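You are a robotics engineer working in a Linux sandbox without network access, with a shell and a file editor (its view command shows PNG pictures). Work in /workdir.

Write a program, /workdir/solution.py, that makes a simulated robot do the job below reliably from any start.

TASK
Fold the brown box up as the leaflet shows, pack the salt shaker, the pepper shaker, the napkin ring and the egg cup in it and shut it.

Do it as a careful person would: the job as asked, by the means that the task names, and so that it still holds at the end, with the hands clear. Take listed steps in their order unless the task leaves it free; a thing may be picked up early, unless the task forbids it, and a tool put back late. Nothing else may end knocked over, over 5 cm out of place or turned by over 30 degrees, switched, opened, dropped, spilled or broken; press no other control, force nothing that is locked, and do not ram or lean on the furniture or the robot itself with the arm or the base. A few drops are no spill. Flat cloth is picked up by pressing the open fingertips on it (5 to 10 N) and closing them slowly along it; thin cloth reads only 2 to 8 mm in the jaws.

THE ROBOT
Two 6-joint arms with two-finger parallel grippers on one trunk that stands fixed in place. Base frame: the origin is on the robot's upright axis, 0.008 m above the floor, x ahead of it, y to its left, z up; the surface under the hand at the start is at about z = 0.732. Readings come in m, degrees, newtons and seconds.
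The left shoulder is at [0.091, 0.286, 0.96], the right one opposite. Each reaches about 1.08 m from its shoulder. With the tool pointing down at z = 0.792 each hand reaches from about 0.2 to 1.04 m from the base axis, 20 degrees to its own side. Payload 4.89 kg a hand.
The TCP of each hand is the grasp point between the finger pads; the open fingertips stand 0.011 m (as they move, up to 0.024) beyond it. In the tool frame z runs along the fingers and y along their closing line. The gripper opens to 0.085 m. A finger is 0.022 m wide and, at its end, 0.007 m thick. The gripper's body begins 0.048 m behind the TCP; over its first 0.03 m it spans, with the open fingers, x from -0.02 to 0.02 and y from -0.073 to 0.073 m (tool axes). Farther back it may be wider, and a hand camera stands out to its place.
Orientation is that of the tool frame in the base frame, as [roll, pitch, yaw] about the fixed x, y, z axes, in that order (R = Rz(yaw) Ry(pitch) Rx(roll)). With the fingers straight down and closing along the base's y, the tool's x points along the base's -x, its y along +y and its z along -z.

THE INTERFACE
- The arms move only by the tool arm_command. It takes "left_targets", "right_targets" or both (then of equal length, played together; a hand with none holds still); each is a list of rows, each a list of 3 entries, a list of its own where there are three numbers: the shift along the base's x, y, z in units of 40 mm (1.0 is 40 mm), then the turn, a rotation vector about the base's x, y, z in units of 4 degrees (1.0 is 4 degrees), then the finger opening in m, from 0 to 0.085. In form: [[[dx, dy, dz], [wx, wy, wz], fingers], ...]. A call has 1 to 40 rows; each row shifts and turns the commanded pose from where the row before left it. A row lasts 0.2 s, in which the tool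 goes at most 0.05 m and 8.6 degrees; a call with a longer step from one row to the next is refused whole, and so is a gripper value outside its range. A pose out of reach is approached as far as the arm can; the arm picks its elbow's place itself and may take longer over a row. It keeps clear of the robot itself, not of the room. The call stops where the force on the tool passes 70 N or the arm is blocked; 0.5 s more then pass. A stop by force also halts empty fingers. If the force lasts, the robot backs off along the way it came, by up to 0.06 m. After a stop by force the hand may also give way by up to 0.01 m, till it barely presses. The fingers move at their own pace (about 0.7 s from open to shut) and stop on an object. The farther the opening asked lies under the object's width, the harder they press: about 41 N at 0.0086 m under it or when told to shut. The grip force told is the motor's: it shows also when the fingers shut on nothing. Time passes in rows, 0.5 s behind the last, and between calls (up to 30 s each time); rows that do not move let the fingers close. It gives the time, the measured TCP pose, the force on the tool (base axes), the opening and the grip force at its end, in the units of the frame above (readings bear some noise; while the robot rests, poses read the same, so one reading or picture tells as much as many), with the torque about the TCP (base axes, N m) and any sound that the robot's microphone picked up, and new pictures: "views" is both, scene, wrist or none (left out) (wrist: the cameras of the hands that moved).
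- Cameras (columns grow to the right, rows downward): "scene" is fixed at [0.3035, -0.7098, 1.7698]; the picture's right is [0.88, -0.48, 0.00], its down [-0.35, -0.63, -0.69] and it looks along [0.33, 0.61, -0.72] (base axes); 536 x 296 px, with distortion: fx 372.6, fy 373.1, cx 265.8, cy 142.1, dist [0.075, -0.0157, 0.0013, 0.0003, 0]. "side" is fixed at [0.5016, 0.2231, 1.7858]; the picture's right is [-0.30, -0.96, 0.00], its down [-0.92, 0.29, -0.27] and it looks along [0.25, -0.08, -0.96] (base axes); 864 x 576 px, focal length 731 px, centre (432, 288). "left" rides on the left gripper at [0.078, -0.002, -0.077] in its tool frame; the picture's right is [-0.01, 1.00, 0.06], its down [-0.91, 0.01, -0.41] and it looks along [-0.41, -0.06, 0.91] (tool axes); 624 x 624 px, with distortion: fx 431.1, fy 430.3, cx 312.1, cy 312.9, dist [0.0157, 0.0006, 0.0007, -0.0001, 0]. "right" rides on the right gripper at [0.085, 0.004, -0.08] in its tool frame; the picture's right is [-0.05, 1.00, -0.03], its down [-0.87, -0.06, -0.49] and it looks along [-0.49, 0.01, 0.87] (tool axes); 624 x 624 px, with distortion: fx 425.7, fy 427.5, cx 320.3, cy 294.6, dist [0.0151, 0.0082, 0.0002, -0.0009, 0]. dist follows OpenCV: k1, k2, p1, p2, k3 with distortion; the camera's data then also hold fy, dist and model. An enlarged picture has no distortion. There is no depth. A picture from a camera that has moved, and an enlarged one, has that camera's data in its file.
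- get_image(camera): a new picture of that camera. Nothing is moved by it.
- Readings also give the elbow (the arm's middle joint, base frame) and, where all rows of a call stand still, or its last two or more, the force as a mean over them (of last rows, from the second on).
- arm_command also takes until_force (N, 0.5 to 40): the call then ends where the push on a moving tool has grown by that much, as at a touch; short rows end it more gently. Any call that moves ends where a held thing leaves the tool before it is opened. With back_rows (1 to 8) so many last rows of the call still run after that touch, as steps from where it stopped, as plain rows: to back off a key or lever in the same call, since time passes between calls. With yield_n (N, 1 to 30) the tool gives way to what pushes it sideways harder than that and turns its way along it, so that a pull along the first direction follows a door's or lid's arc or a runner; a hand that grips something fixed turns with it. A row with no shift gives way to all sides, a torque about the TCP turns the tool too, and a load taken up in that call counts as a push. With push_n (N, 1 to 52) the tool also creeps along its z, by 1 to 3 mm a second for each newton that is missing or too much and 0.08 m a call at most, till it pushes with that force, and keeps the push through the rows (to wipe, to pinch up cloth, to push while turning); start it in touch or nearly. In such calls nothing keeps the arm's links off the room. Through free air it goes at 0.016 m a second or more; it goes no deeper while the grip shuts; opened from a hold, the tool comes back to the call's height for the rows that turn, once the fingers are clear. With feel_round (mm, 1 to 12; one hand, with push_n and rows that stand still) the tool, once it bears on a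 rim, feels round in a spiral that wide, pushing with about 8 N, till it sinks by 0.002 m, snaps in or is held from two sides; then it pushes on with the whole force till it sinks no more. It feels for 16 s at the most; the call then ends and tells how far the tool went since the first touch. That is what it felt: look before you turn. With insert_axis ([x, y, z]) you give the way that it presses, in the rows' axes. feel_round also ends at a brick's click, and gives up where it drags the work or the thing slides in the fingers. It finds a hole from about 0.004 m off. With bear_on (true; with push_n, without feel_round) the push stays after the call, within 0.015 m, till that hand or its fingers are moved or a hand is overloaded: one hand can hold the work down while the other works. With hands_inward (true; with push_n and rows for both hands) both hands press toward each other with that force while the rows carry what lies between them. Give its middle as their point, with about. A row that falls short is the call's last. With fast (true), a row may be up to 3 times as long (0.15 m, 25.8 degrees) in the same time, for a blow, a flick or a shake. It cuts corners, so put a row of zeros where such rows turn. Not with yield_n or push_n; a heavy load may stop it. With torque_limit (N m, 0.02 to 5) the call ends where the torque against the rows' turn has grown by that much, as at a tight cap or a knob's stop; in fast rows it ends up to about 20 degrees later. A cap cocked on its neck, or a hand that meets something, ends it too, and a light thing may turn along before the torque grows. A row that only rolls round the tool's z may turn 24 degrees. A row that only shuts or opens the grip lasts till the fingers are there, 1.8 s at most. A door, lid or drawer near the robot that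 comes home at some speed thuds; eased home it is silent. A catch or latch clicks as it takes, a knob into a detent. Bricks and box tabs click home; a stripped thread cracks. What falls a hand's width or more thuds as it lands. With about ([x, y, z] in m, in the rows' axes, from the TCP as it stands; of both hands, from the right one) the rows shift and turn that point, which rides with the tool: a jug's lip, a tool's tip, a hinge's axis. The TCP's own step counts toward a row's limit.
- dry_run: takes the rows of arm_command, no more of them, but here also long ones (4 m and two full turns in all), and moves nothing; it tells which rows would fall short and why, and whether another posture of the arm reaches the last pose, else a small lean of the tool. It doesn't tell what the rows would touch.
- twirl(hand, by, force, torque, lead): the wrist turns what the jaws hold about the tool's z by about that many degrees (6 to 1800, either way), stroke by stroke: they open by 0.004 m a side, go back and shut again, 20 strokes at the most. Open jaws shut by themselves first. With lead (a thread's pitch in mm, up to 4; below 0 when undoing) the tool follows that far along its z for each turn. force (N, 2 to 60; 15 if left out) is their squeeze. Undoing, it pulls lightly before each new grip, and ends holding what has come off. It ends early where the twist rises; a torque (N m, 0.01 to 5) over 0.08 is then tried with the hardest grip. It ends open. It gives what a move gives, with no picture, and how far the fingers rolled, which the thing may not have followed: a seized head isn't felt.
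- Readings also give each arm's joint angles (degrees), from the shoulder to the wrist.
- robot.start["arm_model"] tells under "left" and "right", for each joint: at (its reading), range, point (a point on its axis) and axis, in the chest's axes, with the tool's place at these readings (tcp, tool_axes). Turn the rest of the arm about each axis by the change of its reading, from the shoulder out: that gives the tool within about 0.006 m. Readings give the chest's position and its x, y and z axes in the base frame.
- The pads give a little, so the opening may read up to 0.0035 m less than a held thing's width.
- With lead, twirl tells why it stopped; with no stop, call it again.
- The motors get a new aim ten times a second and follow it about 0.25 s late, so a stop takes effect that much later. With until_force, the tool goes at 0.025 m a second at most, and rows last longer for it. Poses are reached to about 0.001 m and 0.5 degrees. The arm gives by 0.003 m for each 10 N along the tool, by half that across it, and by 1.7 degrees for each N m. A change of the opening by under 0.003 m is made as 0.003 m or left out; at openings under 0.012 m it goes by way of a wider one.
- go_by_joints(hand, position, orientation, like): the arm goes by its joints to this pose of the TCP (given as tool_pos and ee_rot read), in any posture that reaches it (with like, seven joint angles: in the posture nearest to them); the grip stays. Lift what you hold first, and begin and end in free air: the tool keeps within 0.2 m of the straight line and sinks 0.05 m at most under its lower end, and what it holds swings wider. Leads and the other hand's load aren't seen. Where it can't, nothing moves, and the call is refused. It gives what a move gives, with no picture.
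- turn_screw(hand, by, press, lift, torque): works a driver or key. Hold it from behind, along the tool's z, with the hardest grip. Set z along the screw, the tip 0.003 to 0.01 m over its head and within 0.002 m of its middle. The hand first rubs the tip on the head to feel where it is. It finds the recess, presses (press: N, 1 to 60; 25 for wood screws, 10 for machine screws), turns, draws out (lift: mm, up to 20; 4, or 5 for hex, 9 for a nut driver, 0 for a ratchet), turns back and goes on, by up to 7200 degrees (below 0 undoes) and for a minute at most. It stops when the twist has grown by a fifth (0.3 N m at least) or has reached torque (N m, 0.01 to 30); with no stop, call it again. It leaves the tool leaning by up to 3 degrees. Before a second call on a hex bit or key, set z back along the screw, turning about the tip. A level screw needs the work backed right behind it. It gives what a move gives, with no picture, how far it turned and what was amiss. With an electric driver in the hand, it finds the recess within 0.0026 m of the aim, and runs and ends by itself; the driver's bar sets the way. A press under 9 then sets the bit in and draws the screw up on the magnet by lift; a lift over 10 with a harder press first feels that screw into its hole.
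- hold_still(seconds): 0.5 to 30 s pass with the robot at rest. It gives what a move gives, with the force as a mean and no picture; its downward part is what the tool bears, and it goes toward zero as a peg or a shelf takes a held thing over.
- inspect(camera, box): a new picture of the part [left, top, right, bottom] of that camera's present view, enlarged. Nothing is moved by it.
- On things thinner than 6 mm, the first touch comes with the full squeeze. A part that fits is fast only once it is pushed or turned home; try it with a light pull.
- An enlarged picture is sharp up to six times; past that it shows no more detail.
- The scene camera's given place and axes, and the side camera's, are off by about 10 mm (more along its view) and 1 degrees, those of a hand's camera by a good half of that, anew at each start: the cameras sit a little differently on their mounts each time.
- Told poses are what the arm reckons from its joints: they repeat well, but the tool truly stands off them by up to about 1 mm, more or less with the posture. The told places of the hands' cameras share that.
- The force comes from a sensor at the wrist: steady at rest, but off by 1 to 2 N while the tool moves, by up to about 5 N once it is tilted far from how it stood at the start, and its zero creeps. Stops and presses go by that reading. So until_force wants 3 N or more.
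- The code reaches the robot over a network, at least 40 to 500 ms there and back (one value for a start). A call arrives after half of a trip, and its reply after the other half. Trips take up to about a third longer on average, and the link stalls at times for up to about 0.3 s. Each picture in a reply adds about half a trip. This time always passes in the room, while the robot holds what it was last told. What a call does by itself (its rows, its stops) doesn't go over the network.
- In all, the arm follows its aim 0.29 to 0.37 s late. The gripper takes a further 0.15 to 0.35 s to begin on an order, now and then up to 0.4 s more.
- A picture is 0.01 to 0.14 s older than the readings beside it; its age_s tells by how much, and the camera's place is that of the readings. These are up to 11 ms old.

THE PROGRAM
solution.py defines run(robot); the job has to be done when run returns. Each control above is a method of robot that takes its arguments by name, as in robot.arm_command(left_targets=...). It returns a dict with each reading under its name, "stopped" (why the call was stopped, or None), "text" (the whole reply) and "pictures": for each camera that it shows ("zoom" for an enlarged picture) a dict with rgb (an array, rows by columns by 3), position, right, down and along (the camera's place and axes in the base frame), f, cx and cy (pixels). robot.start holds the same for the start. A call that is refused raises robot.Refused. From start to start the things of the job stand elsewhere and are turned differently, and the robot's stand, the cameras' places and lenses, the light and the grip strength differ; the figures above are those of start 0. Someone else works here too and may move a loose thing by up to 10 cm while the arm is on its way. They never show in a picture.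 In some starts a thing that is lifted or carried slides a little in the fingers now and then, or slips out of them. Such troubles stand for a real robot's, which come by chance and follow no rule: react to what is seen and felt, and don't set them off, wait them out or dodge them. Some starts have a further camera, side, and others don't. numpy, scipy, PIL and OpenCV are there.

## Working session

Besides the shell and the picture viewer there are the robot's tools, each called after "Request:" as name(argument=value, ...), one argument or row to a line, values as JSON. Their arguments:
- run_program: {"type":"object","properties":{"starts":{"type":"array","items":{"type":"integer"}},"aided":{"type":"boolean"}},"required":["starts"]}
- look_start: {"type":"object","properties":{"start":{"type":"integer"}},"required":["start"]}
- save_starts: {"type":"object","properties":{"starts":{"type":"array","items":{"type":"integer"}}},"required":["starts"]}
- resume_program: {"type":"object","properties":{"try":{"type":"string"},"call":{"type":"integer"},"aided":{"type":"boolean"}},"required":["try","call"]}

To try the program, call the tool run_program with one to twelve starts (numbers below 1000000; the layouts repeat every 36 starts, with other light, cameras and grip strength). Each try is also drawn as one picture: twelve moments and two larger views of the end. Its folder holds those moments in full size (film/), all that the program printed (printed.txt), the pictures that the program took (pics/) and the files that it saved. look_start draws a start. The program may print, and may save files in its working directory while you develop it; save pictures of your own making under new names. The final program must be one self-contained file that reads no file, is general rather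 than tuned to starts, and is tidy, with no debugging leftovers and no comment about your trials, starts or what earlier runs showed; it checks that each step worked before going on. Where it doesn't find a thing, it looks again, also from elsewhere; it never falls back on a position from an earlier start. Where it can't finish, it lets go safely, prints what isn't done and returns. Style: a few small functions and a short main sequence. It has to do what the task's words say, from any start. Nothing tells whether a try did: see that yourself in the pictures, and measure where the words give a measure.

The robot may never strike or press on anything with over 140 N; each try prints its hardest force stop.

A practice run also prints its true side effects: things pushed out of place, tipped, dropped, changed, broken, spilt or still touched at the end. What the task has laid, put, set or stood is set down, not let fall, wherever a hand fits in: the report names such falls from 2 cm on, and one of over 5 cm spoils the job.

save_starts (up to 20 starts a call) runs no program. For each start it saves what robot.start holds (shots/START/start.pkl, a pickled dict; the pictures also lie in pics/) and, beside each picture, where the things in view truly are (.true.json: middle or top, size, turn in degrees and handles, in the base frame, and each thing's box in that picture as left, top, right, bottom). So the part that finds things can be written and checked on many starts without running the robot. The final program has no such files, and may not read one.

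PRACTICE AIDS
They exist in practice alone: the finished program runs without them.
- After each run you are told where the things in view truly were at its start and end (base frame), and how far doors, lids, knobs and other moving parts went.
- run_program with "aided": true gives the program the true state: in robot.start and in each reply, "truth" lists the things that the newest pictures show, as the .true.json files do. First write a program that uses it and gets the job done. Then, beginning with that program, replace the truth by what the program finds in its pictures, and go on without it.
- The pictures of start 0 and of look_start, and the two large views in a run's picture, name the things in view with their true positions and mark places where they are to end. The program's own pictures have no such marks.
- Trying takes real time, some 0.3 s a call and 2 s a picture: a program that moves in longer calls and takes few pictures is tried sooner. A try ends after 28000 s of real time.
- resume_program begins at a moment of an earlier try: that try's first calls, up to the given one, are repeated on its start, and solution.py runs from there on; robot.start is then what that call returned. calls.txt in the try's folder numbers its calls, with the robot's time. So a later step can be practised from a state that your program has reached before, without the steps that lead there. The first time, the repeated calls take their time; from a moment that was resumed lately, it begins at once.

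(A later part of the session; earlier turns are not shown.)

Request:
run_program(
  starts=[60013,60016,60019,60022,60025,60028,60031,60034,60037,60040,60043,60046],
)

```text
start 60013: the program ran to its end; ended at 775 s after 385 calls; force stops 0; side effects: none; picture: runs/059_start60013/film.png
truly, at the start (base frame, m): brown box middle [0.673, 0.01, 0.736], turned 130.0 degrees; salt shaker middle [0.765, 0.23, 0.754], turned 123.0 degrees; brown box inside top [0.671, 0.009, 0.738], turned 130.0 degrees; pepper shaker middle [0.846, 0.255, 0.754], turned -15.0 degrees; napkin ring middle [0.725, 0.351, 0.749], turned -90.0 degrees; egg cup middle [0.679, 0.278, 0.754], turned -44.0 degrees; brown box back wall middle [0.586, -0.062, 0.736], turned to -0.0 degrees (shut 90.0, open 0.0); brown box left back ear middle [0.662, -0.152, 0.736], turned to 0.0 degrees (shut 90.0, open 0.0); brown box lid middle [0.502, -0.131, 0.736], turned to 0.0 degrees (shut 90.0, open 0.0); brown box left lid wing middle [0.569, -0.216, 0.736], turned to 0.0 degrees (shut 90.0, open 0.0); brown box left side middle [0.748, -0.081, 0.736], turned to 0.0 degrees (shut 90.0, open 0.0); brown box right back ear middle [0.511, 0.029, 0.736], turned to 0.0 degrees (shut 90.0, open 0.0); brown box right lid wing middle [0.431, -0.05, 0.736], turned to 0.0 degrees (shut 90.0, open 0.0); brown box lid flap middle [0.423, -0.197, 0.736], turned to 0.0 degrees (shut 90.0, open 0.0); brown box right side middle [0.597, 0.101, 0.736], turned to 0.0 degrees (shut 90.0, open 0.0); brown box front wall middle [0.76, 0.083, 0.736], turned to -0.0 degrees (shut 90.0, open 0.0)
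truly, at the end (base frame, m): brown box middle [0.565, -0.024, 0.736], turned 87.0 degrees; napkin ring middle [0.598, 0.02, 0.752], turned -120.0 degrees; egg cup middle [0.522, -0.058, 0.757], turned -54.0 degrees; brown box left lid wing middle [0.557, -0.109, 0.768], turned to 94.8 degrees (shut 90.0, open 0.0); brown box right lid wing middle [0.565, 0.061, 0.768], turned to 96.5 degrees (shut 90.0, open 0.0); brown box left side middle [0.56, -0.116, 0.763], turned to 89.4 degrees (shut 90.0, open 0.0); brown box right side middle [0.569, 0.067, 0.763], turned to 90.0 degrees (shut 90.0, open 0.0); brown box right back ear middle [0.484, 0.042, 0.763], turned to 89.5 degrees (shut 90.0, open 0.0); brown box lid middle [0.558, -0.024, 0.788], turned to 93.1 degrees (shut 90.0, open 0.0); brown box left back ear middle [0.478, -0.082, 0.763], turned to 89.7 degrees (shut 90.0, open 0.0); brown box wall top middle [0.648, -0.028, 0.79], turned to 78.6 degrees (shut 90.0, open 0.0); brown box back wall middle [0.477, -0.02, 0.763], turned to 87.7 degrees (shut 90.0, open 0.0); brown box right front ear middle [0.651, 0.034, 0.763], turned to 89.6 degrees (shut 90.0, open 0.0); brown box lid flap middle [0.64, -0.028, 0.765], turned to 86.7 degrees (shut 90.0, open 0.0); brown box inner wall middle [0.644, -0.028, 0.765], turned to 100.4 degrees (shut 90.0, open 0.0); brown box front wall middle [0.651, -0.028, 0.763], turned to 89.6 degrees (shut 90.0, open 0.0)
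truly, parts that move: brown box back wall turns from 90 (shut) to 0 (open) degrees: -0 at the start, -0.9 to 90.5 on the way, 87.7 at the end; brown box left back ear turns from 90 (shut) to 0 (open) degrees: 0 at the start, -39.9 to 145.5 on the way, 89.7 at the end; brown box lid turns from 90 (shut) to 0 (open) degrees: 0 at the start, -1.7 to 93.1 on the way, 93.1 at the end; brown box left lid wing turns from 90 (shut) to 0 (open) degrees: 0 at the start, 0 to 159.4 on the way, 94.8 at the end; brown box left side turns from 90 (shut) to 0 (open) degrees: 0 at the start, 0 to 149.6 on the way, 89.4 at the end; brown box right back ear turns from 90 (shut) to 0 (open) degrees: 0 at the start, -38.9 to 146.4 on the way, 89.5 at the end; brown box right lid wing turns from 90 (shut) to 0 (open) degrees: 0 at the start, 0 to 162.2 on the way, 96.5 at the end; brown box lid flap turns from 90 (shut) to 0 (open) degrees: 0 at the start, 0 to 101.5 on the way, 86.7 at the end

start 60016: the program ran to its end; ended at 856 s after 378 calls; force stops 0; side effects: none; picture: runs/059_start60016/film.png
truly, at the start (base frame, m): brown box middle [0.668, 0.071, 0.74], turned 90.0 degrees; salt shaker middle [0.599, 0.45, 0.759], turned 166.0 degrees; brown box inside top [0.666, 0.071, 0.741], turned 90.0 degrees; pepper shaker middle [0.599, 0.343, 0.759], turned -15.0 degrees; napkin ring middle [0.729, 0.277, 0.752], turned -40.0 degrees; egg cup middle [0.785, 0.341, 0.758], turned 59.0 degrees; brown box left back ear middle [0.555, -0.047, 0.74], turned to 0.0 degrees (shut 90.0, open 0.0); brown box back wall middle [0.554, 0.071, 0.74], turned to -0.0 degrees (shut 90.0, open 0.0); brown box left side middle [0.667, -0.047, 0.74], turned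 to 0.0 degrees (shut 90.0, open 0.0); brown box left lid wing middle [0.443, -0.036, 0.74], turned to 0.0 degrees (shut 90.0, open 0.0); brown box lid middle [0.446, 0.072, 0.74], turned to 0.0 degrees (shut 90.0, open 0.0); brown box right back ear middle [0.556, 0.189, 0.74], turned to 0.0 degrees (shut 90.0, open 0.0); brown box right lid wing middle [0.443, 0.179, 0.74], turned to 0.0 degrees (shut 90.0, open 0.0); brown box left front ear middle [0.78, -0.047, 0.74], turned to -0.0 degrees (shut 90.0, open 0.0); brown box right side middle [0.668, 0.189, 0.74], turned to 0.0 degrees (shut 90.0, open 0.0); brown box lid flap middle [0.343, 0.072, 0.74], turned to 0.0 degrees (shut 90.0, open 0.0)
truly, at the end (base frame, m): brown box middle [0.573, 0.004, 0.74], turned 87.0 degrees; salt shaker middle [0.592, -0.032, 0.762], turned 126.0 degrees; brown box inside top [0.571, 0.004, 0.741], turned 87.0 degrees; pepper shaker middle [0.596, 0.037, 0.762], turned 25.0 degrees; napkin ring middle [0.535, 0.042, 0.755], turned -8.0 degrees; egg cup middle [0.53, -0.028, 0.761], turned 59.0 degrees; brown box left lid wing middle [0.564, -0.08, 0.771], turned to 96.5 degrees (shut 90.0, open 0.0); brown box right lid wing middle [0.574, 0.089, 0.771], turned to 96.6 degrees (shut 90.0, open 0.0); brown box left side middle [0.568, -0.087, 0.767], turned to 89.4 degrees (shut 90.0, open 0.0); brown box right side middle [0.579, 0.096, 0.767], turned to 90.0 degrees (shut 90.0, open 0.0); brown box right back ear middle [0.494, 0.071, 0.767], turned to 89.5 degrees (shut 90.0, open 0.0); brown box lid middle [0.566, 0.005, 0.792], turned to 93.3 degrees (shut 90.0, open 0.0); brown box left back ear middle [0.486, -0.053, 0.767], turned to 89.7 degrees (shut 90.0, open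 0.0); brown box wall top middle [0.657, -0.001, 0.794], turned to 78.9 degrees (shut 90.0, open 0.0); brown box left front ear middle [0.653, -0.063, 0.767], turned to 89.6 degrees (shut 90.0, open 0.0); brown box back wall middle [0.486, 0.009, 0.767], turned to 87.7 degrees (shut 90.0, open 0.0)
truly, parts that move: brown box left back ear turns from 90 (shut) to 0 (open) degrees: 0 at the start, -45.6 to 147.3 on the way, 89.7 at the end; brown box back wall turns from 90 (shut) to 0 (open) degrees: -0 at the start, -1.1 to 90.5 on the way, 87.7 at the end; brown box left side turns from 90 (shut) to 0 (open) degrees: 0 at the start, 0 to 151 on the way, 89.4 at the end; brown box left lid wing turns from 90 (shut) to 0 (open) degrees: 0 at the start, 0 to 162.7 on the way, 96.5 at the end; brown box lid turns from 90 (shut) to 0 (open) degrees: 0 at the start, -1.2 to 93.3 on the way, 93.3 at the end; brown box right back ear turns from 90 (shut) to 0 (open) degrees: 0 at the start, -39.9 to 145.5 on the way, 89.5 at the end; brown box right lid wing turns from 90 (shut) to 0 (open) degrees: 0 at the start, 0 to 162.2 on the way, 96.6 at the end; brown box left front ear turns from 90 (shut) to 0 (open) degrees: -0 at the start, -45.6 to 145.3 on the way, 89.6 at the end

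start 60019: the program ran to its end; ended at 921 s after 396 calls; force stops 0; side effects: none; picture: runs/059_start60019/film.png
truly, at the start (base frame, m): brown box middle [0.784, -0.114, 0.741], turned 159.0 degrees; salt shaker middle [0.598, 0.16, 0.758], turned 77.0 degrees; brown box inside top [0.784, -0.115, 0.742], turned 159.0 degrees; pepper shaker middle [0.787, 0.12, 0.758], turned -67.0 degrees; napkin ring middle [0.738, 0.335, 0.753], turned 117.0 degrees; egg cup middle [0.782, 0.286, 0.759], turned 126.0 degrees; brown box right back ear middle [0.634, -0.177, 0.741], turned to 0.0 degrees (shut 90.0, open 0.0); brown box right lid wing middle [0.604, -0.286, 0.741], turned to 0.0 degrees (shut 90.0, open 0.0); brown box right side middle [0.674, -0.072, 0.741], turned to 0.0 degrees (shut 90.0, open 0.0); brown box back wall middle [0.744, -0.22, 0.741], turned to -0.0 degrees (shut 90.0, open 0.0); brown box lid middle [0.706, -0.321, 0.741], turned to 0.0 degrees (shut 90.0, open 0.0); brown box right front ear middle [0.714, 0.033, 0.741], turned to -0.0 degrees (shut 90.0, open 0.0); brown box lid flap middle [0.67, -0.418, 0.741], turned to 0.0 degrees (shut 90.0, open 0.0); brown box front wall middle [0.824, -0.008, 0.741], turned to -0.0 degrees (shut 90.0, open 0.0); brown box left back ear middle [0.855, -0.261, 0.741], turned to 0.0 degrees (shut 90.0, open 0.0); brown box left lid wing middle [0.806, -0.362, 0.741], turned to 0.0 degrees (shut 90.0, open 0.0)
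truly, at the end (base frame, m): brown box middle [0.557, -0.039, 0.741], turned 87.0 degrees; salt shaker middle [0.578, -0.073, 0.761], turned 116.0 degrees; brown box inside top [0.555, -0.039, 0.742], turned 87.0 degrees; pepper shaker middle [0.582, -0.005, 0.761], turned -28.0 degrees; napkin ring middle [0.509, -0.081, 0.756], turned -173.0 degrees; egg cup middle [0.52, -0.002, 0.762], turned 166.0 degrees; brown box left lid wing middle [0.549, -0.124, 0.772], turned to 95.6 degrees (shut 90.0, open 0.0); brown box right lid wing middle [0.556, 0.046, 0.772], turned to 95.8 degrees (shut 90.0, open 0.0); brown box left side middle [0.552, -0.131, 0.767], turned to 89.4 degrees (shut 90.0, open 0.0); brown box right side middle [0.561, 0.053, 0.767], turned to 90.0 degrees (shut 90.0, open 0.0); brown box lid middle [0.549, -0.039, 0.793], turned to 93.1 degrees (shut 90.0, open 0.0); brown box right back ear middle [0.476, 0.027, 0.767], turned to 89.5 degrees (shut 90.0, open 0.0); brown box left back ear middle [0.47, -0.097, 0.768], turned to 89.5 degrees (shut 90.0, open 0.0); brown box left front ear middle [0.637, -0.105, 0.768], turned to 89.6 degrees (shut 90.0, open 0.0); brown box back wall middle [0.469, -0.035, 0.767], turned to 87.7 degrees (shut 90.0, open 0.0); brown box wall top middle [0.64, -0.043, 0.794], turned to 84.1 degrees (shut 90.0, open 0.0)
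truly, parts that move: brown box right back ear turns from 90 (shut) to 0 (open) degrees: 0 at the start, -27.9 to 147.3 on the way, 89.5 at the end; brown box right lid wing turns from 90 (shut) to 0 (open) degrees: 0 at the start, 0 to 161.1 on the way, 95.8 at the end; brown box right side turns from 90 (shut) to 0 (open) degrees: 0 at the start, 0 to 146.8 on the way, 90 at the end; brown box back wall turns from 90 (shut) to 0 (open) degrees: -0 at the start, -1.7 to 90.5 on the way, 87.7 at the end; brown box lid turns from 90 (shut) to 0 (open) degrees: 0 at the start, -1.9 to 93.1 on the way, 93.1 at the end; brown box right front ear turns from 90 (shut) to 0 (open) degrees: -0 at the start, -27.9 to 143.3 on the way, 89.6 at the end; brown box lid flap turns from 90 (shut) to 0 (open) degrees: 0 at the start, 0 to 101.7 on the way, 86.7 at the end; brown box front wall turns from 90 (shut) to 0 (open) degrees: -0 at the start, -0 to 90.6 on the way, 89.5 at the end

start 60022: the program ran to its end; ended at 815 s after 379 calls; force stops 0; side effects: none; picture: runs/059_start60022/film.png
truly, at the start (base frame, m): brown box middle [0.663, 0.088, 0.738], turned 66.0 degrees; salt shaker middle [0.807, 0.335, 0.758], turned -12.0 degrees; brown box inside top [0.661, 0.089, 0.74], turned 66.0 degrees; pepper shaker middle [1.06, 0.265, 0.758], turned -127.0 degrees; napkin ring middle [0.75, 0.354, 0.751], turned 154.0 degrees; egg cup middle [0.629, 0.345, 0.756], turned 65.0 degrees; brown box left side middle [0.615, -0.02, 0.738], turned to 0.0 degrees (shut 90.0, open 0.0); brown box left front ear middle [0.717, -0.065, 0.738], turned to -0.0 degrees (shut 90.0, open 0.0); brown box left back ear middle [0.512, 0.026, 0.738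], turned to 0.0 degrees (shut 90.0, open 0.0); brown box front wall middle [0.766, 0.042, 0.738], turned to -0.0 degrees (shut 90.0, open 0.0); brown box right lid wing middle [0.501, 0.278, 0.738], turned to 0.0 degrees (shut 90.0, open 0.0); brown box wall top middle [0.793, 0.03, 0.738], turned to -0.0 degrees (shut 90.0, open 0.0); brown box lid flap middle [0.366, 0.221, 0.738], turned to -0.0 degrees (shut 90.0, open 0.0); brown box back wall middle [0.559, 0.135, 0.738], turned to -0.0 degrees (shut 90.0, open 0.0); brown box inner wall middle [0.82, 0.018, 0.738], turned to -0.0 degrees (shut 90.0, open 0.0); brown box lid middle [0.46, 0.178, 0.738], turned to -0.0 degrees (shut 90.0, open 0.0)
truly, at the end (base frame, m): brown box middle [0.571, 0.011, 0.738], turned 87.0 degrees; salt shaker middle [0.59, -0.024, 0.761], turned -62.0 degrees; brown box inside top [0.57, 0.011, 0.74], turned 87.0 degrees; pepper shaker middle [0.533, -0.022, 0.761], turned 114.0 degrees; napkin ring middle [0.592, 0.047, 0.754], turned 103.0 degrees; egg cup middle [0.535, 0.047, 0.759], turned 71.0 degrees; brown box left lid wing middle [0.563, -0.073, 0.77], turned to 96.0 degrees (shut 90.0, open 0.0); brown box right lid wing middle [0.572, 0.096, 0.77], turned to 95.7 degrees (shut 90.0, open 0.0); brown box left side middle [0.567, -0.08, 0.765], turned to 89.4 degrees (shut 90.0, open 0.0); brown box right side middle [0.576, 0.103, 0.765], turned to 90.1 degrees (shut 90.0, open 0.0); brown box lid middle [0.564, 0.012, 0.79], turned to 93.0 degrees (shut 90.0, open 0.0); brown box right back ear middle [0.491, 0.078, 0.765], turned to 89.5 degrees (shut 90.0, open 0.0); brown box left back ear middle [0.485, -0.047, 0.765], turned to 89.7 degrees (shut 90.0, open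 0.0); brown box back wall middle [0.484, 0.016, 0.765], turned to 87.7 degrees (shut 90.0, open 0.0); brown box wall top middle [0.655, 0.007, 0.792], turned to 78.9 degrees (shut 90.0, open 0.0); brown box left front ear middle [0.651, -0.055, 0.765], turned to 89.6 degrees (shut 90.0, open 0.0)
truly, parts that move: brown box left side turns from 90 (shut) to 0 (open) degrees: 0 at the start, 0 to 149.8 on the way, 89.4 at the end; brown box left front ear turns from 90 (shut) to 0 (open) degrees: -0 at the start, -40.9 to 144 on the way, 89.6 at the end; brown box left back ear turns from 90 (shut) to 0 (open) degrees: 0 at the start, -40.9 to 145.6 on the way, 89.7 at the end; brown box front wall turns from 90 (shut) to 0 (open) degrees: -0 at the start, -0 to 90.6 on the way, 89.6 at the end; brown box right lid wing turns from 90 (shut) to 0 (open) degrees: 0 at the start, 0 to 161 on the way, 95.7 at the end; brown box wall top turns from 90 (shut) to 0 (open) degrees: -0 at the start, -0.1 to 80.5 on the way, 78.9 at the end; brown box lid flap turns from 90 (shut) to 0 (open) degrees: -0 at the start, -0 to 103.6 on the way, 86.8 at the end; brown box back wall turns from 90 (shut) to 0 (open) degrees: -0 at the start, -1.3 to 90.5 on the way, 87.7 at the end

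start 60025: the program ran to its end; ended at 816 s after 396 calls; force stops 0; side effects: none; picture: runs/059_start60025/film.png
truly, at the start (base frame, m): brown box middle [0.786, 0.041, 0.734], turned 158.0 degrees; salt shaker middle [0.996, 0.147, 0.752], turned 99.0 degrees; brown box inside top [0.786, 0.039, 0.736], turned 158.0 degrees; pepper shaker middle [0.973, 0.218, 0.752], turned 127.0 degrees; napkin ring middle [0.854, 0.272, 0.747], turned 132.0 degrees; egg cup middle [0.707, 0.286, 0.752], turned -170.0 degrees; brown box right lid wing middle [0.603, -0.128, 0.734], turned to 0.0 degrees (shut 90.0, open 0.0); brown box right back ear middle [0.635, -0.02, 0.734], turned to 0.0 degrees (shut 90.0, open 0.0); brown box lid middle [0.704, -0.165, 0.734], turned to 0.0 degrees (shut 90.0, open 0.0); brown box lid flap middle [0.665, -0.261, 0.734], turned to 0.0 degrees (shut 90.0, open 0.0); brown box back wall middle [0.744, -0.065, 0.734], turned to -0.0 degrees (shut 90.0, open 0.0); brown box right side middle [0.677, 0.085, 0.734], turned to 0.0 degrees (shut 90.0, open 0.0); brown box left lid wing middle [0.802, -0.208, 0.734], turned to 0.0 degrees (shut 90.0, open 0.0); brown box right front ear middle [0.719, 0.189, 0.734], turned to -0.0 degrees (shut 90.0, open 0.0); brown box left back ear middle [0.854, -0.108, 0.734], turned to 0.0 degrees (shut 90.0, open 0.0); brown box left side middle [0.896, -0.003, 0.734], turned to 0.0 degrees (shut 90.0, open 0.0)
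truly, at the end (base frame, m): brown box middle [0.589, -0.023, 0.734], turned 87.0 degrees; salt shaker middle [0.609, -0.058, 0.755], turned 91.0 degrees; brown box inside top [0.587, -0.023, 0.736], turned 87.0 degrees; pepper shaker middle [0.612, 0.01, 0.755], turned 140.0 degrees; napkin ring middle [0.551, 0.016, 0.75], turned -179.0 degrees; egg cup middle [0.548, -0.054, 0.755], turned -129.0 degrees; brown box left lid wing middle [0.581, -0.107, 0.765], turned to 95.7 degrees (shut 90.0, open 0.0); brown box right lid wing middle [0.59, 0.062, 0.765], turned to 96.2 degrees (shut 90.0, open 0.0); brown box left side middle [0.584, -0.114, 0.761], turned to 89.5 degrees (shut 90.0, open 0.0); brown box right side middle [0.594, 0.069, 0.761], turned to 90.3 degrees (shut 90.0, open 0.0); brown box lid middle [0.582, -0.022, 0.786], turned to 93.4 degrees (shut 90.0, open 0.0); brown box right back ear middle [0.509, 0.044, 0.761], turned to 89.5 degrees (shut 90.0, open 0.0); brown box left back ear middle [0.503, -0.081, 0.761], turned to 89.7 degrees (shut 90.0, open 0.0); brown box wall top middle [0.673, -0.027, 0.788], turned to 78.8 degrees (shut 90.0, open 0.0); brown box left front ear middle [0.669, -0.089, 0.761], turned to 89.6 degrees (shut 90.0, open 0.0); brown box back wall middle [0.502, -0.018, 0.761], turned to 87.7 degrees (shut 90.0, open 0.0)
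truly, parts that move: brown box right lid wing turns from 90 (shut) to 0 (open) degrees: 0 at the start, 0 to 161.5 on the way, 96.2 at the end; brown box right back ear turns from 90 (shut) to 0 (open) degrees: 0 at the start, -41.7 to 148.8 on the way, 89.5 at the end; brown box lid turns from 90 (shut) to 0 (open) degrees: 0 at the start, -1.6 to 93.4 on the way, 93.4 at the end; brown box lid flap turns from 90 (shut) to 0 (open) degrees: 0 at the start, 0 to 102.3 on the way, 86.4 at the end; brown box back wall turns from 90 (shut) to 0 (open) degrees: -0 at the start, -1.1 to 90.5 on the way, 87.7 at the end; brown box right side turns from 90 (shut) to 0 (open) degrees: 0 at the start, 0 to 150.1 on the way, 90.3 at the end; brown box left lid wing turns from 90 (shut) to 0 (open) degrees: 0 at the start, 0 to 161.2 on the way, 95.7 at the end; brown box right front ear turns from 90 (shut) to 0 (open) degrees: -0 at the start, -41.8 to 144.6 on the way, 89.6 at the end

start 60028: the program ran to its end; ended at 805 s after 390 calls; force stops 0; side effects: none; picture: runs/059_start60028/film.png
truly, at the start (base frame, m): brown box middle [0.674, 0.19, 0.735], turned 142.0 degrees; salt shaker middle [0.802, 0.468, 0.753], turned -133.0 degrees; brown box inside top [0.673, 0.188, 0.736], turned 142.0 degrees; pepper shaker middle [0.595, 0.425, 0.753], turned 32.0 degrees; napkin ring middle [0.733, 0.443, 0.746], turned 51.0 degrees; egg cup middle [0.904, 0.419, 0.751], turned 176.0 degrees; brown box left lid wing middle [0.619, -0.054, 0.735], turned to 0.0 degrees (shut 90.0, open 0.0); brown box lid middle [0.537, 0.016, 0.735], turned to 0.0 degrees (shut 90.0, open 0.0); brown box left back ear middle [0.697, 0.028, 0.735],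 turned to 0.0 degrees (shut 90.0, open 0.0); brown box back wall middle [0.604, 0.101, 0.735], turned to -0.0 degrees (shut 90.0, open 0.0); brown box lid flap middle [0.473, -0.066, 0.735], turned to 0.0 degrees (shut 90.0, open 0.0); brown box right lid wing middle [0.45, 0.079, 0.735], turned to 0.0 degrees (shut 90.0, open 0.0); brown box left side middle [0.767, 0.117, 0.735], turned to 0.0 degrees (shut 90.0, open 0.0); brown box right back ear middle [0.511, 0.174, 0.735], turned to 0.0 degrees (shut 90.0, open 0.0); brown box right side middle [0.581, 0.263, 0.735], turned to 0.0 degrees (shut 90.0, open 0.0); brown box right front ear middle [0.65, 0.351, 0.735], turned to -0.0 degrees (shut 90.0, open 0.0)
truly, at the end (base frame, m): brown box middle [0.577, 0.003, 0.735], turned 87.0 degrees; salt shaker middle [0.6, 0.035, 0.756], turned -133.0 degrees; brown box inside top [0.575, 0.003, 0.736], turned 87.0 degrees; pepper shaker middle [0.597, -0.034, 0.756], turned 53.0 degrees; napkin ring middle [0.538, 0.04, 0.749], turned 61.0 degrees; egg cup middle [0.536, -0.028, 0.754], turned -116.0 degrees; brown box left lid wing middle [0.568, -0.082, 0.766], turned to 95.2 degrees (shut 90.0, open 0.0); brown box right lid wing middle [0.578, 0.088, 0.766], turned to 95.4 degrees (shut 90.0, open 0.0); brown box left side middle [0.572, -0.089, 0.761], turned to 89.4 degrees (shut 90.0, open 0.0); brown box right side middle [0.582, 0.094, 0.761], turned to 89.8 degrees (shut 90.0, open 0.0); brown box lid middle [0.57, 0.003, 0.787], turned to 93.1 degrees (shut 90.0, open 0.0); brown box right back ear middle [0.497, 0.07, 0.761], turned to 89.5 degrees (shut 90.0, open 0.0); brown box left back ear middle [0.49, -0.055, 0.762], turned to 89.6 degrees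 (shut 90.0, open 0.0); brown box left front ear middle [0.657, -0.064, 0.762], turned to 89.6 degrees (shut 90.0, open 0.0); brown box wall top middle [0.66, -0.002, 0.788], turned to 83.9 degrees (shut 90.0, open 0.0); brown box back wall middle [0.489, 0.008, 0.761], turned to 87.7 degrees (shut 90.0, open 0.0)
truly, parts that move: brown box left lid wing turns from 90 (shut) to 0 (open) degrees: 0 at the start, 0 to 160.2 on the way, 95.2 at the end; brown box lid turns from 90 (shut) to 0 (open) degrees: 0 at the start, -1.9 to 93.1 on the way, 93.1 at the end; brown box left back ear turns from 90 (shut) to 0 (open) degrees: 0 at the start, -32.4 to 145.8 on the way, 89.6 at the end; brown box back wall turns from 90 (shut) to 0 (open) degrees: -0 at the start, -1.6 to 90.5 on the way, 87.7 at the end; brown box lid flap turns from 90 (shut) to 0 (open) degrees: 0 at the start, 0 to 101.4 on the way, 86.7 at the end; brown box right lid wing turns from 90 (shut) to 0 (open) degrees: 0 at the start, 0 to 160.4 on the way, 95.4 at the end; brown box left side turns from 90 (shut) to 0 (open) degrees: 0 at the start, 0 to 147.9 on the way, 89.4 at the end; brown box right back ear turns from 90 (shut) to 0 (open) degrees: 0 at the start, -32.3 to 149.4 on the way, 89.5 at the end

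start 60031: the program ran to its end; ended at 862 s after 388 calls; force stops 0; side effects: none; picture: runs/059_start60031/film.png
truly, at the start (base frame, m): brown box middle [0.599, -0.004, 0.74], turned 143.0 degrees; salt shaker middle [0.892, 0.31, 0.757], turned -21.0 degrees; brown box inside top [0.598, -0.005, 0.741], turned 143.0 degrees; pepper shaker middle [0.777, 0.231, 0.757], turned 156.0 degrees; napkin ring middle [0.745, 0.431, 0.752], turned 55.0 degrees; egg cup middle [0.638, 0.286, 0.758], turned 11.0 degrees; brown box back wall middle [0.531, -0.094, 0.74], turned to -0.0 degrees (shut 90.0, open 0.0); brown box left back ear middle [0.626, -0.164, 0.74], turned to 0.0 degrees (shut 90.0, open 0.0); brown box lid middle [0.467, -0.181, 0.74], turned to 0.0 degrees (shut 90.0, open 0.0); brown box left lid wing middle [0.551, -0.248, 0.74], turned to 0.0 degrees (shut 90.0, open 0.0); brown box right front ear middle [0.572, 0.157, 0.74], turned to -0.0 degrees (shut 90.0, open 0.0); brown box right back ear middle [0.437, -0.023, 0.74], turned to 0.0 degrees (shut 90.0, open 0.0); brown box left side middle [0.694, -0.074, 0.74], turned to 0.0 degrees (shut 90.0, open 0.0); brown box right lid wing middle [0.378, -0.12, 0.74], turned to 0.0 degrees (shut 90.0, open 0.0); brown box lid flap middle [0.405, -0.264, 0.74], turned to 0.0 degrees (shut 90.0, open 0.0); brown box right side middle [0.504, 0.067, 0.74], turned to 0.0 degrees (shut 90.0, open 0.0)
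truly, at the end (base frame, m): brown box middle [0.569, 0.004, 0.74], turned 87.0 degrees; salt shaker middle [0.59, -0.03, 0.76], turned 20.0 degrees; brown box inside top [0.567, 0.004, 0.741], turned 87.0 degrees; pepper shaker middle [0.593, 0.039, 0.76], turned -165.0 degrees; napkin ring middle [0.531, 0.041, 0.755], turned 95.0 degrees; egg cup middle [0.528, -0.028, 0.761], turned 11.0 degrees; brown box left lid wing middle [0.56, -0.081, 0.772], turned to 95.6 degrees (shut 90.0, open 0.0); brown box right lid wing middle [0.569, 0.089, 0.772], turned to 95.2 degrees (shut 90.0, open 0.0); brown box left side middle [0.564, -0.088, 0.766], turned to 89.3 degrees (shut 90.0, open 0.0); brown box right side middle [0.573, 0.095, 0.766], turned to 89.8 degrees (shut 90.0, open 0.0); brown box lid middle [0.561, 0.004, 0.792], turned to 92.7 degrees (shut 90.0, open 0.0); brown box right back ear middle [0.488, 0.07, 0.766], turned to 89.5 degrees (shut 90.0, open 0.0); brown box left back ear middle [0.482, -0.055, 0.767], turned to 89.7 degrees (shut 90.0, open 0.0); brown box wall top middle [0.652, -0.001, 0.793], turned to 78.9 degrees (shut 90.0, open 0.0); brown box left front ear middle [0.649, -0.063, 0.767], turned to 89.6 degrees (shut 90.0, open 0.0); brown box back wall middle [0.481, 0.008, 0.766], turned to 87.7 degrees (shut 90.0, open 0.0)
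truly, parts that move: brown box back wall turns from 90 (shut) to 0 (open) degrees: -0 at the start, -1 to 90.5 on the way, 87.7 at the end; brown box left back ear turns from 90 (shut) to 0 (open) degrees: 0 at the start, -27.9 to 145.8 on the way, 89.7 at the end; brown box lid turns from 90 (shut) to 0 (open) degrees: 0 at the start, -1.8 to 92.7 on the way, 92.7 at the end; brown box left lid wing turns from 90 (shut) to 0 (open) degrees: 0 at the start, 0 to 161.3 on the way, 95.6 at the end; brown box right front ear turns from 90 (shut) to 0 (open) degrees: -0 at the start, -42.5 to 144.4 on the way, 89.6 at the end; brown box right back ear turns from 90 (shut) to 0 (open) degrees: 0 at the start, -42.4 to 146.5 on the way, 89.5 at the end; brown box left side turns from 90 (shut) to 0 (open) degrees: 0 at the start, 0 to 146.9 on the way, 89.3 at the end; brown box right lid wing turns from 90 (shut) to 0 (open) degrees: 0 at the start, 0 to 159.9 on the way, 95.2 at the end

start 60034: the program ran to its end; ended at 833 s after 390 calls; force stops 0; side effects: none; picture: runs/059_start60034/film.png
truly, at the start (base frame, m): brown box middle [0.591, 0.281, 0.744], turned 157.0 degrees; salt shaker middle [0.444, 0.62, 0.762], turned -40.0 degrees; brown box inside top [0.59, 0.279, 0.746], turned 157.0 degrees; pepper shaker middle [0.503, 0.52, 0.762], turned 110.0 degrees; napkin ring middle [0.66, 0.536, 0.758], turned -9.0 degrees; egg cup middle [0.748, 0.545, 0.763], turned -6.0 degrees; brown box lid middle [0.503, 0.078, 0.744], turned to 0.0 degrees (shut 90.0, open 0.0); brown box right lid wing middle [0.403, 0.117, 0.744], turned to 0.0 degrees (shut 90.0, open 0.0); brown box lid flap middle [0.462, -0.017, 0.744], turned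 to 0.0 degrees (shut 90.0, open 0.0); brown box back wall middle [0.546, 0.177, 0.744], turned to -0.0 degrees (shut 90.0, open 0.0); brown box right front ear middle [0.528, 0.431, 0.744], turned to -0.0 degrees (shut 90.0, open 0.0); brown box right back ear middle [0.438, 0.224, 0.744], turned to 0.0 degrees (shut 90.0, open 0.0); brown box left lid wing middle [0.6, 0.032, 0.744], turned to 0.0 degrees (shut 90.0, open 0.0); brown box right side middle [0.483, 0.328, 0.744], turned to 0.0 degrees (shut 90.0, open 0.0); brown box left back ear middle [0.655, 0.131, 0.744], turned to 0.0 degrees (shut 90.0, open 0.0); brown box front wall middle [0.636, 0.385, 0.744], turned to -0.0 degrees (shut 90.0, open 0.0)
truly, at the end (base frame, m): brown box middle [0.56, 0.035, 0.744], turned 87.0 degrees; salt shaker middle [0.581, 0.001, 0.765], turned 3.0 degrees; pepper shaker middle [0.583, 0.07, 0.765], turned 149.0 degrees; napkin ring middle [0.522, 0.07, 0.761], turned 22.0 degrees; egg cup middle [0.517, 0.002, 0.766], turned 25.0 degrees; brown box left lid wing middle [0.552, -0.05, 0.776], turned to 95.3 degrees (shut 90.0, open 0.0); brown box right lid wing middle [0.561, 0.12, 0.776], turned to 96.1 degrees (shut 90.0, open 0.0); brown box left side middle [0.555, -0.057, 0.771], turned to 89.4 degrees (shut 90.0, open 0.0); brown box right side middle [0.565, 0.127, 0.771], turned to 90.1 degrees (shut 90.0, open 0.0); brown box lid middle [0.553, 0.036, 0.796], turned to 92.8 degrees (shut 90.0, open 0.0); brown box right back ear middle [0.48, 0.102, 0.771], turned to 89.5 degrees (shut 90.0, open 0.0); brown box left back ear middle [0.474, -0.023, 0.771], turned to 89.7 degrees (shut 90.0, open 0.0); brown box wall top middle [0.644, 0.031, 0.798],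 turned to 78.7 degrees (shut 90.0, open 0.0); brown box left front ear middle [0.64, -0.032, 0.771], turned to 89.6 degrees (shut 90.0, open 0.0); brown box back wall middle [0.473, 0.04, 0.771], turned to 87.7 degrees (shut 90.0, open 0.0); brown box right front ear middle [0.647, 0.093, 0.771], turned to 89.6 degrees (shut 90.0, open 0.0)
truly, parts that move: brown box lid turns from 90 (shut) to 0 (open) degrees: 0 at the start, -1.9 to 92.8 on the way, 92.8 at the end; brown box right lid wing turns from 90 (shut) to 0 (open) degrees: 0 at the start, 0 to 161.3 on the way, 96.1 at the end; brown box lid flap turns from 90 (shut) to 0 (open) degrees: 0 at the start, 0 to 102.3 on the way, 87 at the end; brown box back wall turns from 90 (shut) to 0 (open) degrees: -0 at the start, -0.9 to 90.5 on the way, 87.7 at the end; brown box right front ear turns from 90 (shut) to 0 (open) degrees: -0 at the start, -44.9 to 145.2 on the way, 89.6 at the end; brown box right back ear turns from 90 (shut) to 0 (open) degrees: 0 at the start, -44.9 to 147.1 on the way, 89.5 at the end; brown box left lid wing turns from 90 (shut) to 0 (open) degrees: 0 at the start, 0 to 160.2 on the way, 95.3 at the end; brown box right side turns from 90 (shut) to 0 (open) degrees: 0 at the start, 0 to 150.8 on the way, 90.1 at the end

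start 60037: the program ran to its end; ended at 823 s after 397 calls; force stops 0; side effects: none; picture: runs/059_start60037/film.png
truly, at the start (base frame, m): brown box middle [0.584, 0.183, 0.744], turned 177.0 degrees; salt shaker middle [0.762, 0.367, 0.761], turned -75.0 degrees; brown box inside top [0.583, 0.181, 0.746], turned 177.0 degrees; pepper shaker middle [0.711, 0.455, 0.761], turned -18.0 degrees; napkin ring middle [0.611, 0.504, 0.758], turned 100.0 degrees; egg cup middle [0.792, 0.431, 0.761], turned -175.0 degrees; brown box right back ear middle [0.459, 0.077, 0.744], turned to 0.0 degrees (shut 90.0, open 0.0); brown box right lid wing middle [0.463, -0.035, 0.744], turned to 0.0 degrees (shut 90.0, open 0.0); brown box back wall middle [0.577, 0.07, 0.744], turned to -0.0 degrees (shut 90.0, open 0.0); brown box lid middle [0.571, -0.038, 0.744], turned to 0.0 degrees (shut 90.0, open 0.0); brown box right front ear middle [0.472, 0.302, 0.744], turned to -0.0 degrees (shut 90.0, open 0.0); brown box right side middle [0.466, 0.189, 0.744], turned to 0.0 degrees (shut 90.0, open 0.0); brown box lid flap middle [0.565, -0.141, 0.744], turned to 0.0 degrees (shut 90.0, open 0.0); brown box left lid wing middle [0.678, -0.048, 0.744], turned to 0.0 degrees (shut 90.0, open 0.0); brown box left back ear middle [0.695, 0.064, 0.744], turned to 0.0 degrees (shut 90.0, open 0.0); brown box inner wall middle [0.593, 0.355, 0.744], turned to -0.0 degrees (shut 90.0, open 0.0)
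truly, at the end (base frame, m): brown box middle [0.565, 0.003, 0.744], turned 87.0 degrees; salt shaker middle [0.587, -0.031, 0.764], turned -61.0 degrees; brown box inside top [0.564, 0.003, 0.746], turned 87.0 degrees; pepper shaker middle [0.592, 0.038, 0.764], turned 21.0 degrees; napkin ring middle [0.521, -0.03, 0.761], turned -160.0 degrees; egg cup middle [0.53, 0.04, 0.764], turned 179.0 degrees; brown box left lid wing middle [0.557, -0.081, 0.775], turned to 95.8 degrees (shut 90.0, open 0.0); brown box right lid wing middle [0.566, 0.088, 0.775], turned to 96.4 degrees (shut 90.0, open 0.0); brown box left side middle [0.561, -0.088, 0.771], turned to 89.5 degrees (shut 90.0, open 0.0); brown box right side middle [0.57, 0.094, 0.771], turned to 90.3 degrees (shut 90.0, open 0.0); brown box right back ear middle [0.485, 0.069, 0.771], turned to 89.5 degrees (shut 90.0, open 0.0); brown box lid middle [0.558, 0.004, 0.796], turned to 93.4 degrees (shut 90.0, open 0.0); brown box left back ear middle [0.479, -0.055, 0.771], turned to 89.7 degrees (shut 90.0, open 0.0); brown box back wall middle [0.478, 0.008, 0.771], turned to 87.7 degrees (shut 90.0, open 0.0); brown box wall top middle [0.649, -0.001, 0.798], turned to 78.9 degrees (shut 90.0, open 0.0); brown box left front ear middle [0.645, -0.064, 0.771], turned to 89.6 degrees (shut 90.0, open 0.0)
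truly, parts that move: brown box right back ear turns from 90 (shut) to 0 (open) degrees: 0 at the start, -37.6 to 146.8 on the way, 89.5 at the end; brown box right lid wing turns from 90 (shut) to 0 (open) degrees: 0 at the start, 0 to 162 on the way, 96.4 at the end; brown box back wall turns from 90 (shut) to 0 (open) degrees: -0 at the start, -1.2 to 90.5 on the way, 87.7 at the end; brown box lid turns from 90 (shut) to 0 (open) degrees: 0 at the start, -1.8 to 93.4 on the way, 93.4 at the end; brown box right front ear turns from 90 (shut) to 0 (open) degrees: -0 at the start, -37.6 to 143.9 on the way, 89.6 at the end; brown box right side turns from 90 (shut) to 0 (open) degrees: 0 at the start, 0 to 149 on the way, 90.3 at the end; brown box lid flap turns from 90 (shut) to 0 (open) degrees: 0 at the start, 0 to 101.6 on the way, 86.4 at the end; brown box left lid wing turns from 90 (shut) to 0 (open) degrees: 0 at the start, 0 to 161.6 on the way, 95.8 at the end

start 60040: the program ran to its end; ended at 852 s after 423 calls; force stops 0; side effects: none; picture: runs/059_start60040/film.png
truly, at the start (base frame, m): brown box middle [0.624, 0.052, 0.743], turned 169.0 degrees; salt shaker middle [0.594, 0.341, 0.761], turned -135.0 degrees; brown box inside top [0.624, 0.051, 0.745], turned 169.0 degrees; pepper shaker middle [0.713, 0.293, 0.761], turned 70.0 degrees; napkin ring middle [0.799, 0.351, 0.755], turned -37.0 degrees; egg cup middle [0.883, 0.268, 0.761], turned 129.0 degrees; brown box back wall middle [0.603, -0.059, 0.743], turned to -0.0 degrees (shut 90.0, open 0.0); brown box right back ear middle [0.488, -0.037, 0.743], turned to 0.0 degrees (shut 90.0, open 0.0); brown box lid middle [0.584, -0.165, 0.743], turned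 to 0.0 degrees (shut 90.0, open 0.0); brown box right lid wing middle [0.477, -0.149, 0.743], turned to 0.0 degrees (shut 90.0, open 0.0); brown box right side middle [0.508, 0.074, 0.743], turned to 0.0 degrees (shut 90.0, open 0.0); brown box left back ear middle [0.72, -0.08, 0.743], turned to 0.0 degrees (shut 90.0, open 0.0); brown box right front ear middle [0.529, 0.184, 0.743], turned to -0.0 degrees (shut 90.0, open 0.0); brown box left lid wing middle [0.689, -0.188, 0.743], turned to 0.0 degrees (shut 90.0, open 0.0); brown box lid flap middle [0.565, -0.267, 0.743], turned to 0.0 degrees (shut 90.0, open 0.0); brown box left side middle [0.74, 0.03, 0.743], turned to 0.0 degrees (shut 90.0, open 0.0)
truly, at the end (base frame, m): brown box middle [0.568, 0.005, 0.743], turned 87.0 degrees; salt shaker middle [0.588, -0.03, 0.764], turned -96.0 degrees; brown box inside top [0.566, 0.005, 0.745], turned 87.0 degrees; pepper shaker middle [0.594, 0.039, 0.764], turned 112.0 degrees; napkin ring middle [0.526, -0.029, 0.758], turned 18.0 degrees; egg cup middle [0.531, 0.041, 0.764], turned 129.0 degrees; brown box left lid wing middle [0.559, -0.08, 0.775], turned to 95.6 degrees (shut 90.0, open 0.0); brown box right lid wing middle [0.569, 0.089, 0.775], turned to 97.1 degrees (shut 90.0, open 0.0); brown box left side middle [0.562, -0.087, 0.77], turned to 89.4 degrees (shut 90.0, open 0.0); brown box right side middle [0.573, 0.096, 0.77], turned to 90.1 degrees (shut 90.0, open 0.0); brown box lid middle [0.561, 0.005, 0.795], turned to 93.1 degrees (shut 90.0, open 0.0); brown box right back ear middle [0.488, 0.072, 0.77], turned to 89.5 degrees (shut 90.0, open 0.0); brown box left back ear middle [0.481, -0.053, 0.77], turned to 89.6 degrees (shut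 90.0, open 0.0); brown box left front ear middle [0.647, -0.062, 0.77], turned to 89.6 degrees (shut 90.0, open 0.0); brown box wall top middle [0.651, 0.0, 0.797], turned to 80.5 degrees (shut 90.0, open 0.0); brown box back wall middle [0.48, 0.01, 0.77], turned to 87.7 degrees (shut 90.0, open 0.0)
truly, parts that move: brown box back wall turns from 90 (shut) to 0 (open) degrees: -0 at the start, -0.8 to 90.5 on the way, 87.7 at the end; brown box right back ear turns from 90 (shut) to 0 (open) degrees: 0 at the start, -35.4 to 147.2 on the way, 89.5 at the end; brown box lid turns from 90 (shut) to 0 (open) degrees: 0 at the start, -1.9 to 93.1 on the way, 93.1 at the end; brown box right lid wing turns from 90 (shut) to 0 (open) degrees: 0 at the start, 0 to 163.5 on the way, 97.1 at the end; brown box right side turns from 90 (shut) to 0 (open) degrees: 0 at the start, 0 to 148.4 on the way, 90.1 at the end; brown box left back ear turns from 90 (shut) to 0 (open) degrees: 0 at the start, -38.2 to 144.3 on the way, 89.6 at the end; brown box right front ear turns from 90 (shut) to 0 (open) degrees: -0 at the start, -35.4 to 143.7 on the way, 89.6 at the end; brown box left lid wing turns from 90 (shut) to 0 (open) degrees: 0 at the start, 0 to 161.3 on the way, 95.6 at the end

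start 60043: the program ran to its end; ended at 808 s after 397 calls; force stops 0; side effects: none; picture: runs/059_start60043/film.png
truly, at the start (base frame, m): brown box middle [0.708, 0.079, 0.748], turned 160.0 degrees; salt shaker middle [0.967, 0.287, 0.766], turned 8.0 degrees; brown box inside top [0.707, 0.078, 0.749], turned 160.0 degrees; pepper shaker middle [0.764, 0.305, 0.766], turned 172.0 degrees; napkin ring middle [0.794, 0.424, 0.761], turned 111.0 degrees; egg cup middle [0.847, 0.263, 0.766], turned -39.0 degrees; brown box lid middle [0.632, -0.129, 0.748], turned to 0.0 degrees (shut 90.0, open 0.0); brown box right lid wing middle [0.53, -0.095, 0.748], turned to 0.0 degrees (shut 90.0, open 0.0); brown box back wall middle [0.669, -0.027, 0.748], turned to -0.0 degrees (shut 90.0, open 0.0); brown box lid flap middle [0.597, -0.226, 0.748], turned to 0.0 degrees (shut 90.0, open 0.0); brown box right back ear middle [0.558, 0.014, 0.748], turned to 0.0 degrees (shut 90.0, open 0.0); brown box left lid wing middle [0.732, -0.169, 0.748], turned to 0.0 degrees (shut 90.0, open 0.0); brown box left back ear middle [0.78, -0.067, 0.748], turned to 0.0 degrees (shut 90.0, open 0.0); brown box right side middle [0.597, 0.12, 0.748], turned to 0.0 degrees (shut 90.0, open 0.0); brown box left side middle [0.819, 0.039, 0.748], turned to 0.0 degrees (shut 90.0, open 0.0); brown box right front ear middle [0.635, 0.225, 0.748], turned to -0.0 degrees (shut 90.0, open 0.0)
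truly, at the end (base frame, m): brown box middle [0.568, 0.005, 0.748], turned 87.0 degrees; salt shaker middle [0.591, 0.038, 0.769], turned 3.0 degrees; brown box inside top [0.566, 0.005, 0.749], turned 87.0 degrees; pepper shaker middle [0.587, -0.031, 0.769], turned -148.0 degrees; napkin ring middle [0.529, 0.043, 0.764], turned 156.0 degrees; egg cup middle [0.524, -0.028, 0.769], turned -35.0 degrees; brown box left lid wing middle [0.559, -0.08, 0.78], turned to 95.0 degrees (shut 90.0, open 0.0); brown box right lid wing middle [0.568, 0.09, 0.78], turned to 95.6 degrees (shut 90.0, open 0.0); brown box left side middle [0.563, -0.087, 0.774], turned to 89.3 degrees (shut 90.0, open 0.0); brown box right side middle [0.572, 0.096, 0.774], turned to 89.8 degrees (shut 90.0, open 0.0); brown box lid middle [0.56, 0.005, 0.8], turned to 92.6 degrees (shut 90.0, open 0.0); brown box right back ear middle [0.487, 0.071, 0.774], turned to 89.5 degrees (shut 90.0, open 0.0); brown box left back ear middle [0.481, -0.053, 0.775], turned to 89.7 degrees (shut 90.0, open 0.0); brown box wall top middle [0.651, 0.0, 0.801], turned to 78.7 degrees (shut 90.0, open 0.0); brown box left front ear middle [0.648, -0.062, 0.775], turned to 89.6 degrees (shut 90.0, open 0.0); brown box back wall middle [0.48, 0.009, 0.774], turned to 87.7 degrees (shut 90.0, open 0.0)
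truly, parts that move: brown box lid turns from 90 (shut) to 0 (open) degrees: 0 at the start, -1.9 to 92.6 on the way, 92.6 at the end; brown box right lid wing turns from 90 (shut) to 0 (open) degrees: 0 at the start, 0 to 161.2 on the way, 95.6 at the end; brown box back wall turns from 90 (shut) to 0 (open) degrees: -0 at the start, -1 to 90.5 on the way, 87.7 at the end; brown box lid flap turns from 90 (shut) to 0 (open) degrees: 0 at the start, 0 to 101.3 on the way, 87.2 at the end; brown box right back ear turns from 90 (shut) to 0 (open) degrees: 0 at the start, -32.2 to 147.2 on the way, 89.5 at the end; brown box left lid wing turns from 90 (shut) to 0 (open) degrees: 0 at the start, 0 to 159.9 on the way, 95 at the end; brown box left back ear turns from 90 (shut) to 0 (open) degrees: 0 at the start, -35.4 to 146.2 on the way, 89.7 at the end; brown box right side turns from 90 (shut) to 0 (open) degrees: 0 at the start, 0 to 147.8 on the way, 89.8 at the end

start 60046: the program ran to its end; ended at 926 s after 400 calls; force stops 0; side effects: none; picture: runs/059_start60046/film.png
truly, at the start (base frame, m): brown box middle [0.689, 0.221, 0.734], turned 113.0 degrees; salt shaker middle [0.801, 0.513, 0.752], turned -67.0 degrees; brown box inside top [0.688, 0.221, 0.735], turned 113.0 degrees; pepper shaker middle [0.727, 0.441, 0.752], turned 166.0 degrees; napkin ring middle [0.609, 0.491, 0.746], turned 155.0 degrees; egg cup middle [0.776, 0.599, 0.751], turned -155.0 degrees; brown box left lid wing middle [0.526, 0.033, 0.734], turned to 0.0 degrees (shut 90.0, open 0.0); brown box left back ear middle [0.633, 0.068, 0.734], turned to 0.0 degrees (shut 90.0, open 0.0); brown box lid middle [0.486, 0.133, 0.734], turned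 to 0.0 degrees (shut 90.0, open 0.0); brown box back wall middle [0.586, 0.176, 0.734], turned to -0.0 degrees (shut 90.0, open 0.0); brown box lid flap middle [0.392, 0.092, 0.734], turned to 0.0 degrees (shut 90.0, open 0.0); brown box left side middle [0.736, 0.113, 0.734], turned to 0.0 degrees (shut 90.0, open 0.0); brown box right back ear middle [0.539, 0.285, 0.734], turned to 0.0 degrees (shut 90.0, open 0.0); brown box right lid wing middle [0.441, 0.231, 0.734], turned to 0.0 degrees (shut 90.0, open 0.0); brown box right side middle [0.643, 0.33, 0.734], turned to 0.0 degrees (shut 90.0, open 0.0); brown box left front ear middle [0.84, 0.158, 0.734], turned to -0.0 degrees (shut 90.0, open 0.0)
truly, at the end (base frame, m): brown box middle [0.575, 0.009, 0.734], turned 87.0 degrees; salt shaker middle [0.595, -0.026, 0.755], turned -113.0 degrees; brown box inside top [0.573, 0.009, 0.735], turned 87.0 degrees; pepper shaker middle [0.598, 0.042, 0.755], turned -154.0 degrees; napkin ring middle [0.536, 0.046, 0.749], turned -176.0 degrees; egg cup middle [0.536, -0.023, 0.754], turned -98.0 degrees; brown box left lid wing middle [0.566, -0.075, 0.765], turned to 95.5 degrees (shut 90.0, open 0.0); brown box right lid wing middle [0.575, 0.094, 0.765], turned to 95.9 degrees (shut 90.0, open 0.0); brown box left side middle [0.57, -0.082, 0.76], turned to 89.5 degrees (shut 90.0, open 0.0); brown box right side middle [0.579, 0.101, 0.76], turned to 90.4 degrees (shut 90.0, open 0.0); brown box right back ear middle [0.495, 0.076, 0.76], turned to 89.5 degrees (shut 90.0, open 0.0); brown box lid middle [0.568, 0.01, 0.785], turned to 93.3 degrees (shut 90.0, open 0.0); brown box left back ear middle [0.488, -0.049, 0.76], turned to 89.5 degrees (shut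 90.0, open 0.0); brown box left front ear middle [0.655, -0.057, 0.76], turned to 89.6 degrees (shut 90.0, open 0.0); brown box back wall middle [0.487, 0.014, 0.76], turned to 87.7 degrees (shut 90.0, open 0.0); brown box wall top middle [0.658, 0.005, 0.787], turned to 86.5 degrees (shut 90.0, open 0.0)
truly, parts that move: brown box left lid wing turns from 90 (shut) to 0 (open) degrees: 0 at the start, 0 to 160.5 on the way, 95.5 at the end; brown box left back ear turns from 90 (shut) to 0 (open) degrees: 0 at the start, -31.2 to 149 on the way, 89.5 at the end; brown box lid turns from 90 (shut) to 0 (open) degrees: 0 at the start, -1.8 to 93.3 on the way, 93.3 at the end; brown box back wall turns from 90 (shut) to 0 (open) degrees: -0 at the start, -0.9 to 90.5 on the way, 87.7 at the end; brown box lid flap turns from 90 (shut) to 0 (open) degrees: 0 at the start, 0 to 101.9 on the way, 86.4 at the end; brown box left side turns from 90 (shut) to 0 (open) degrees: 0 at the start, 0 to 147.6 on the way, 89.5 at the end; brown box right back ear turns from 90 (shut) to 0 (open) degrees: 0 at the start, -46 to 147.3 on the way, 89.5 at the end; brown box right lid wing turns from 90 (shut) to 0 (open) degrees: 0 at the start, 0 to 160.8 on the way, 95.9 at the end
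```

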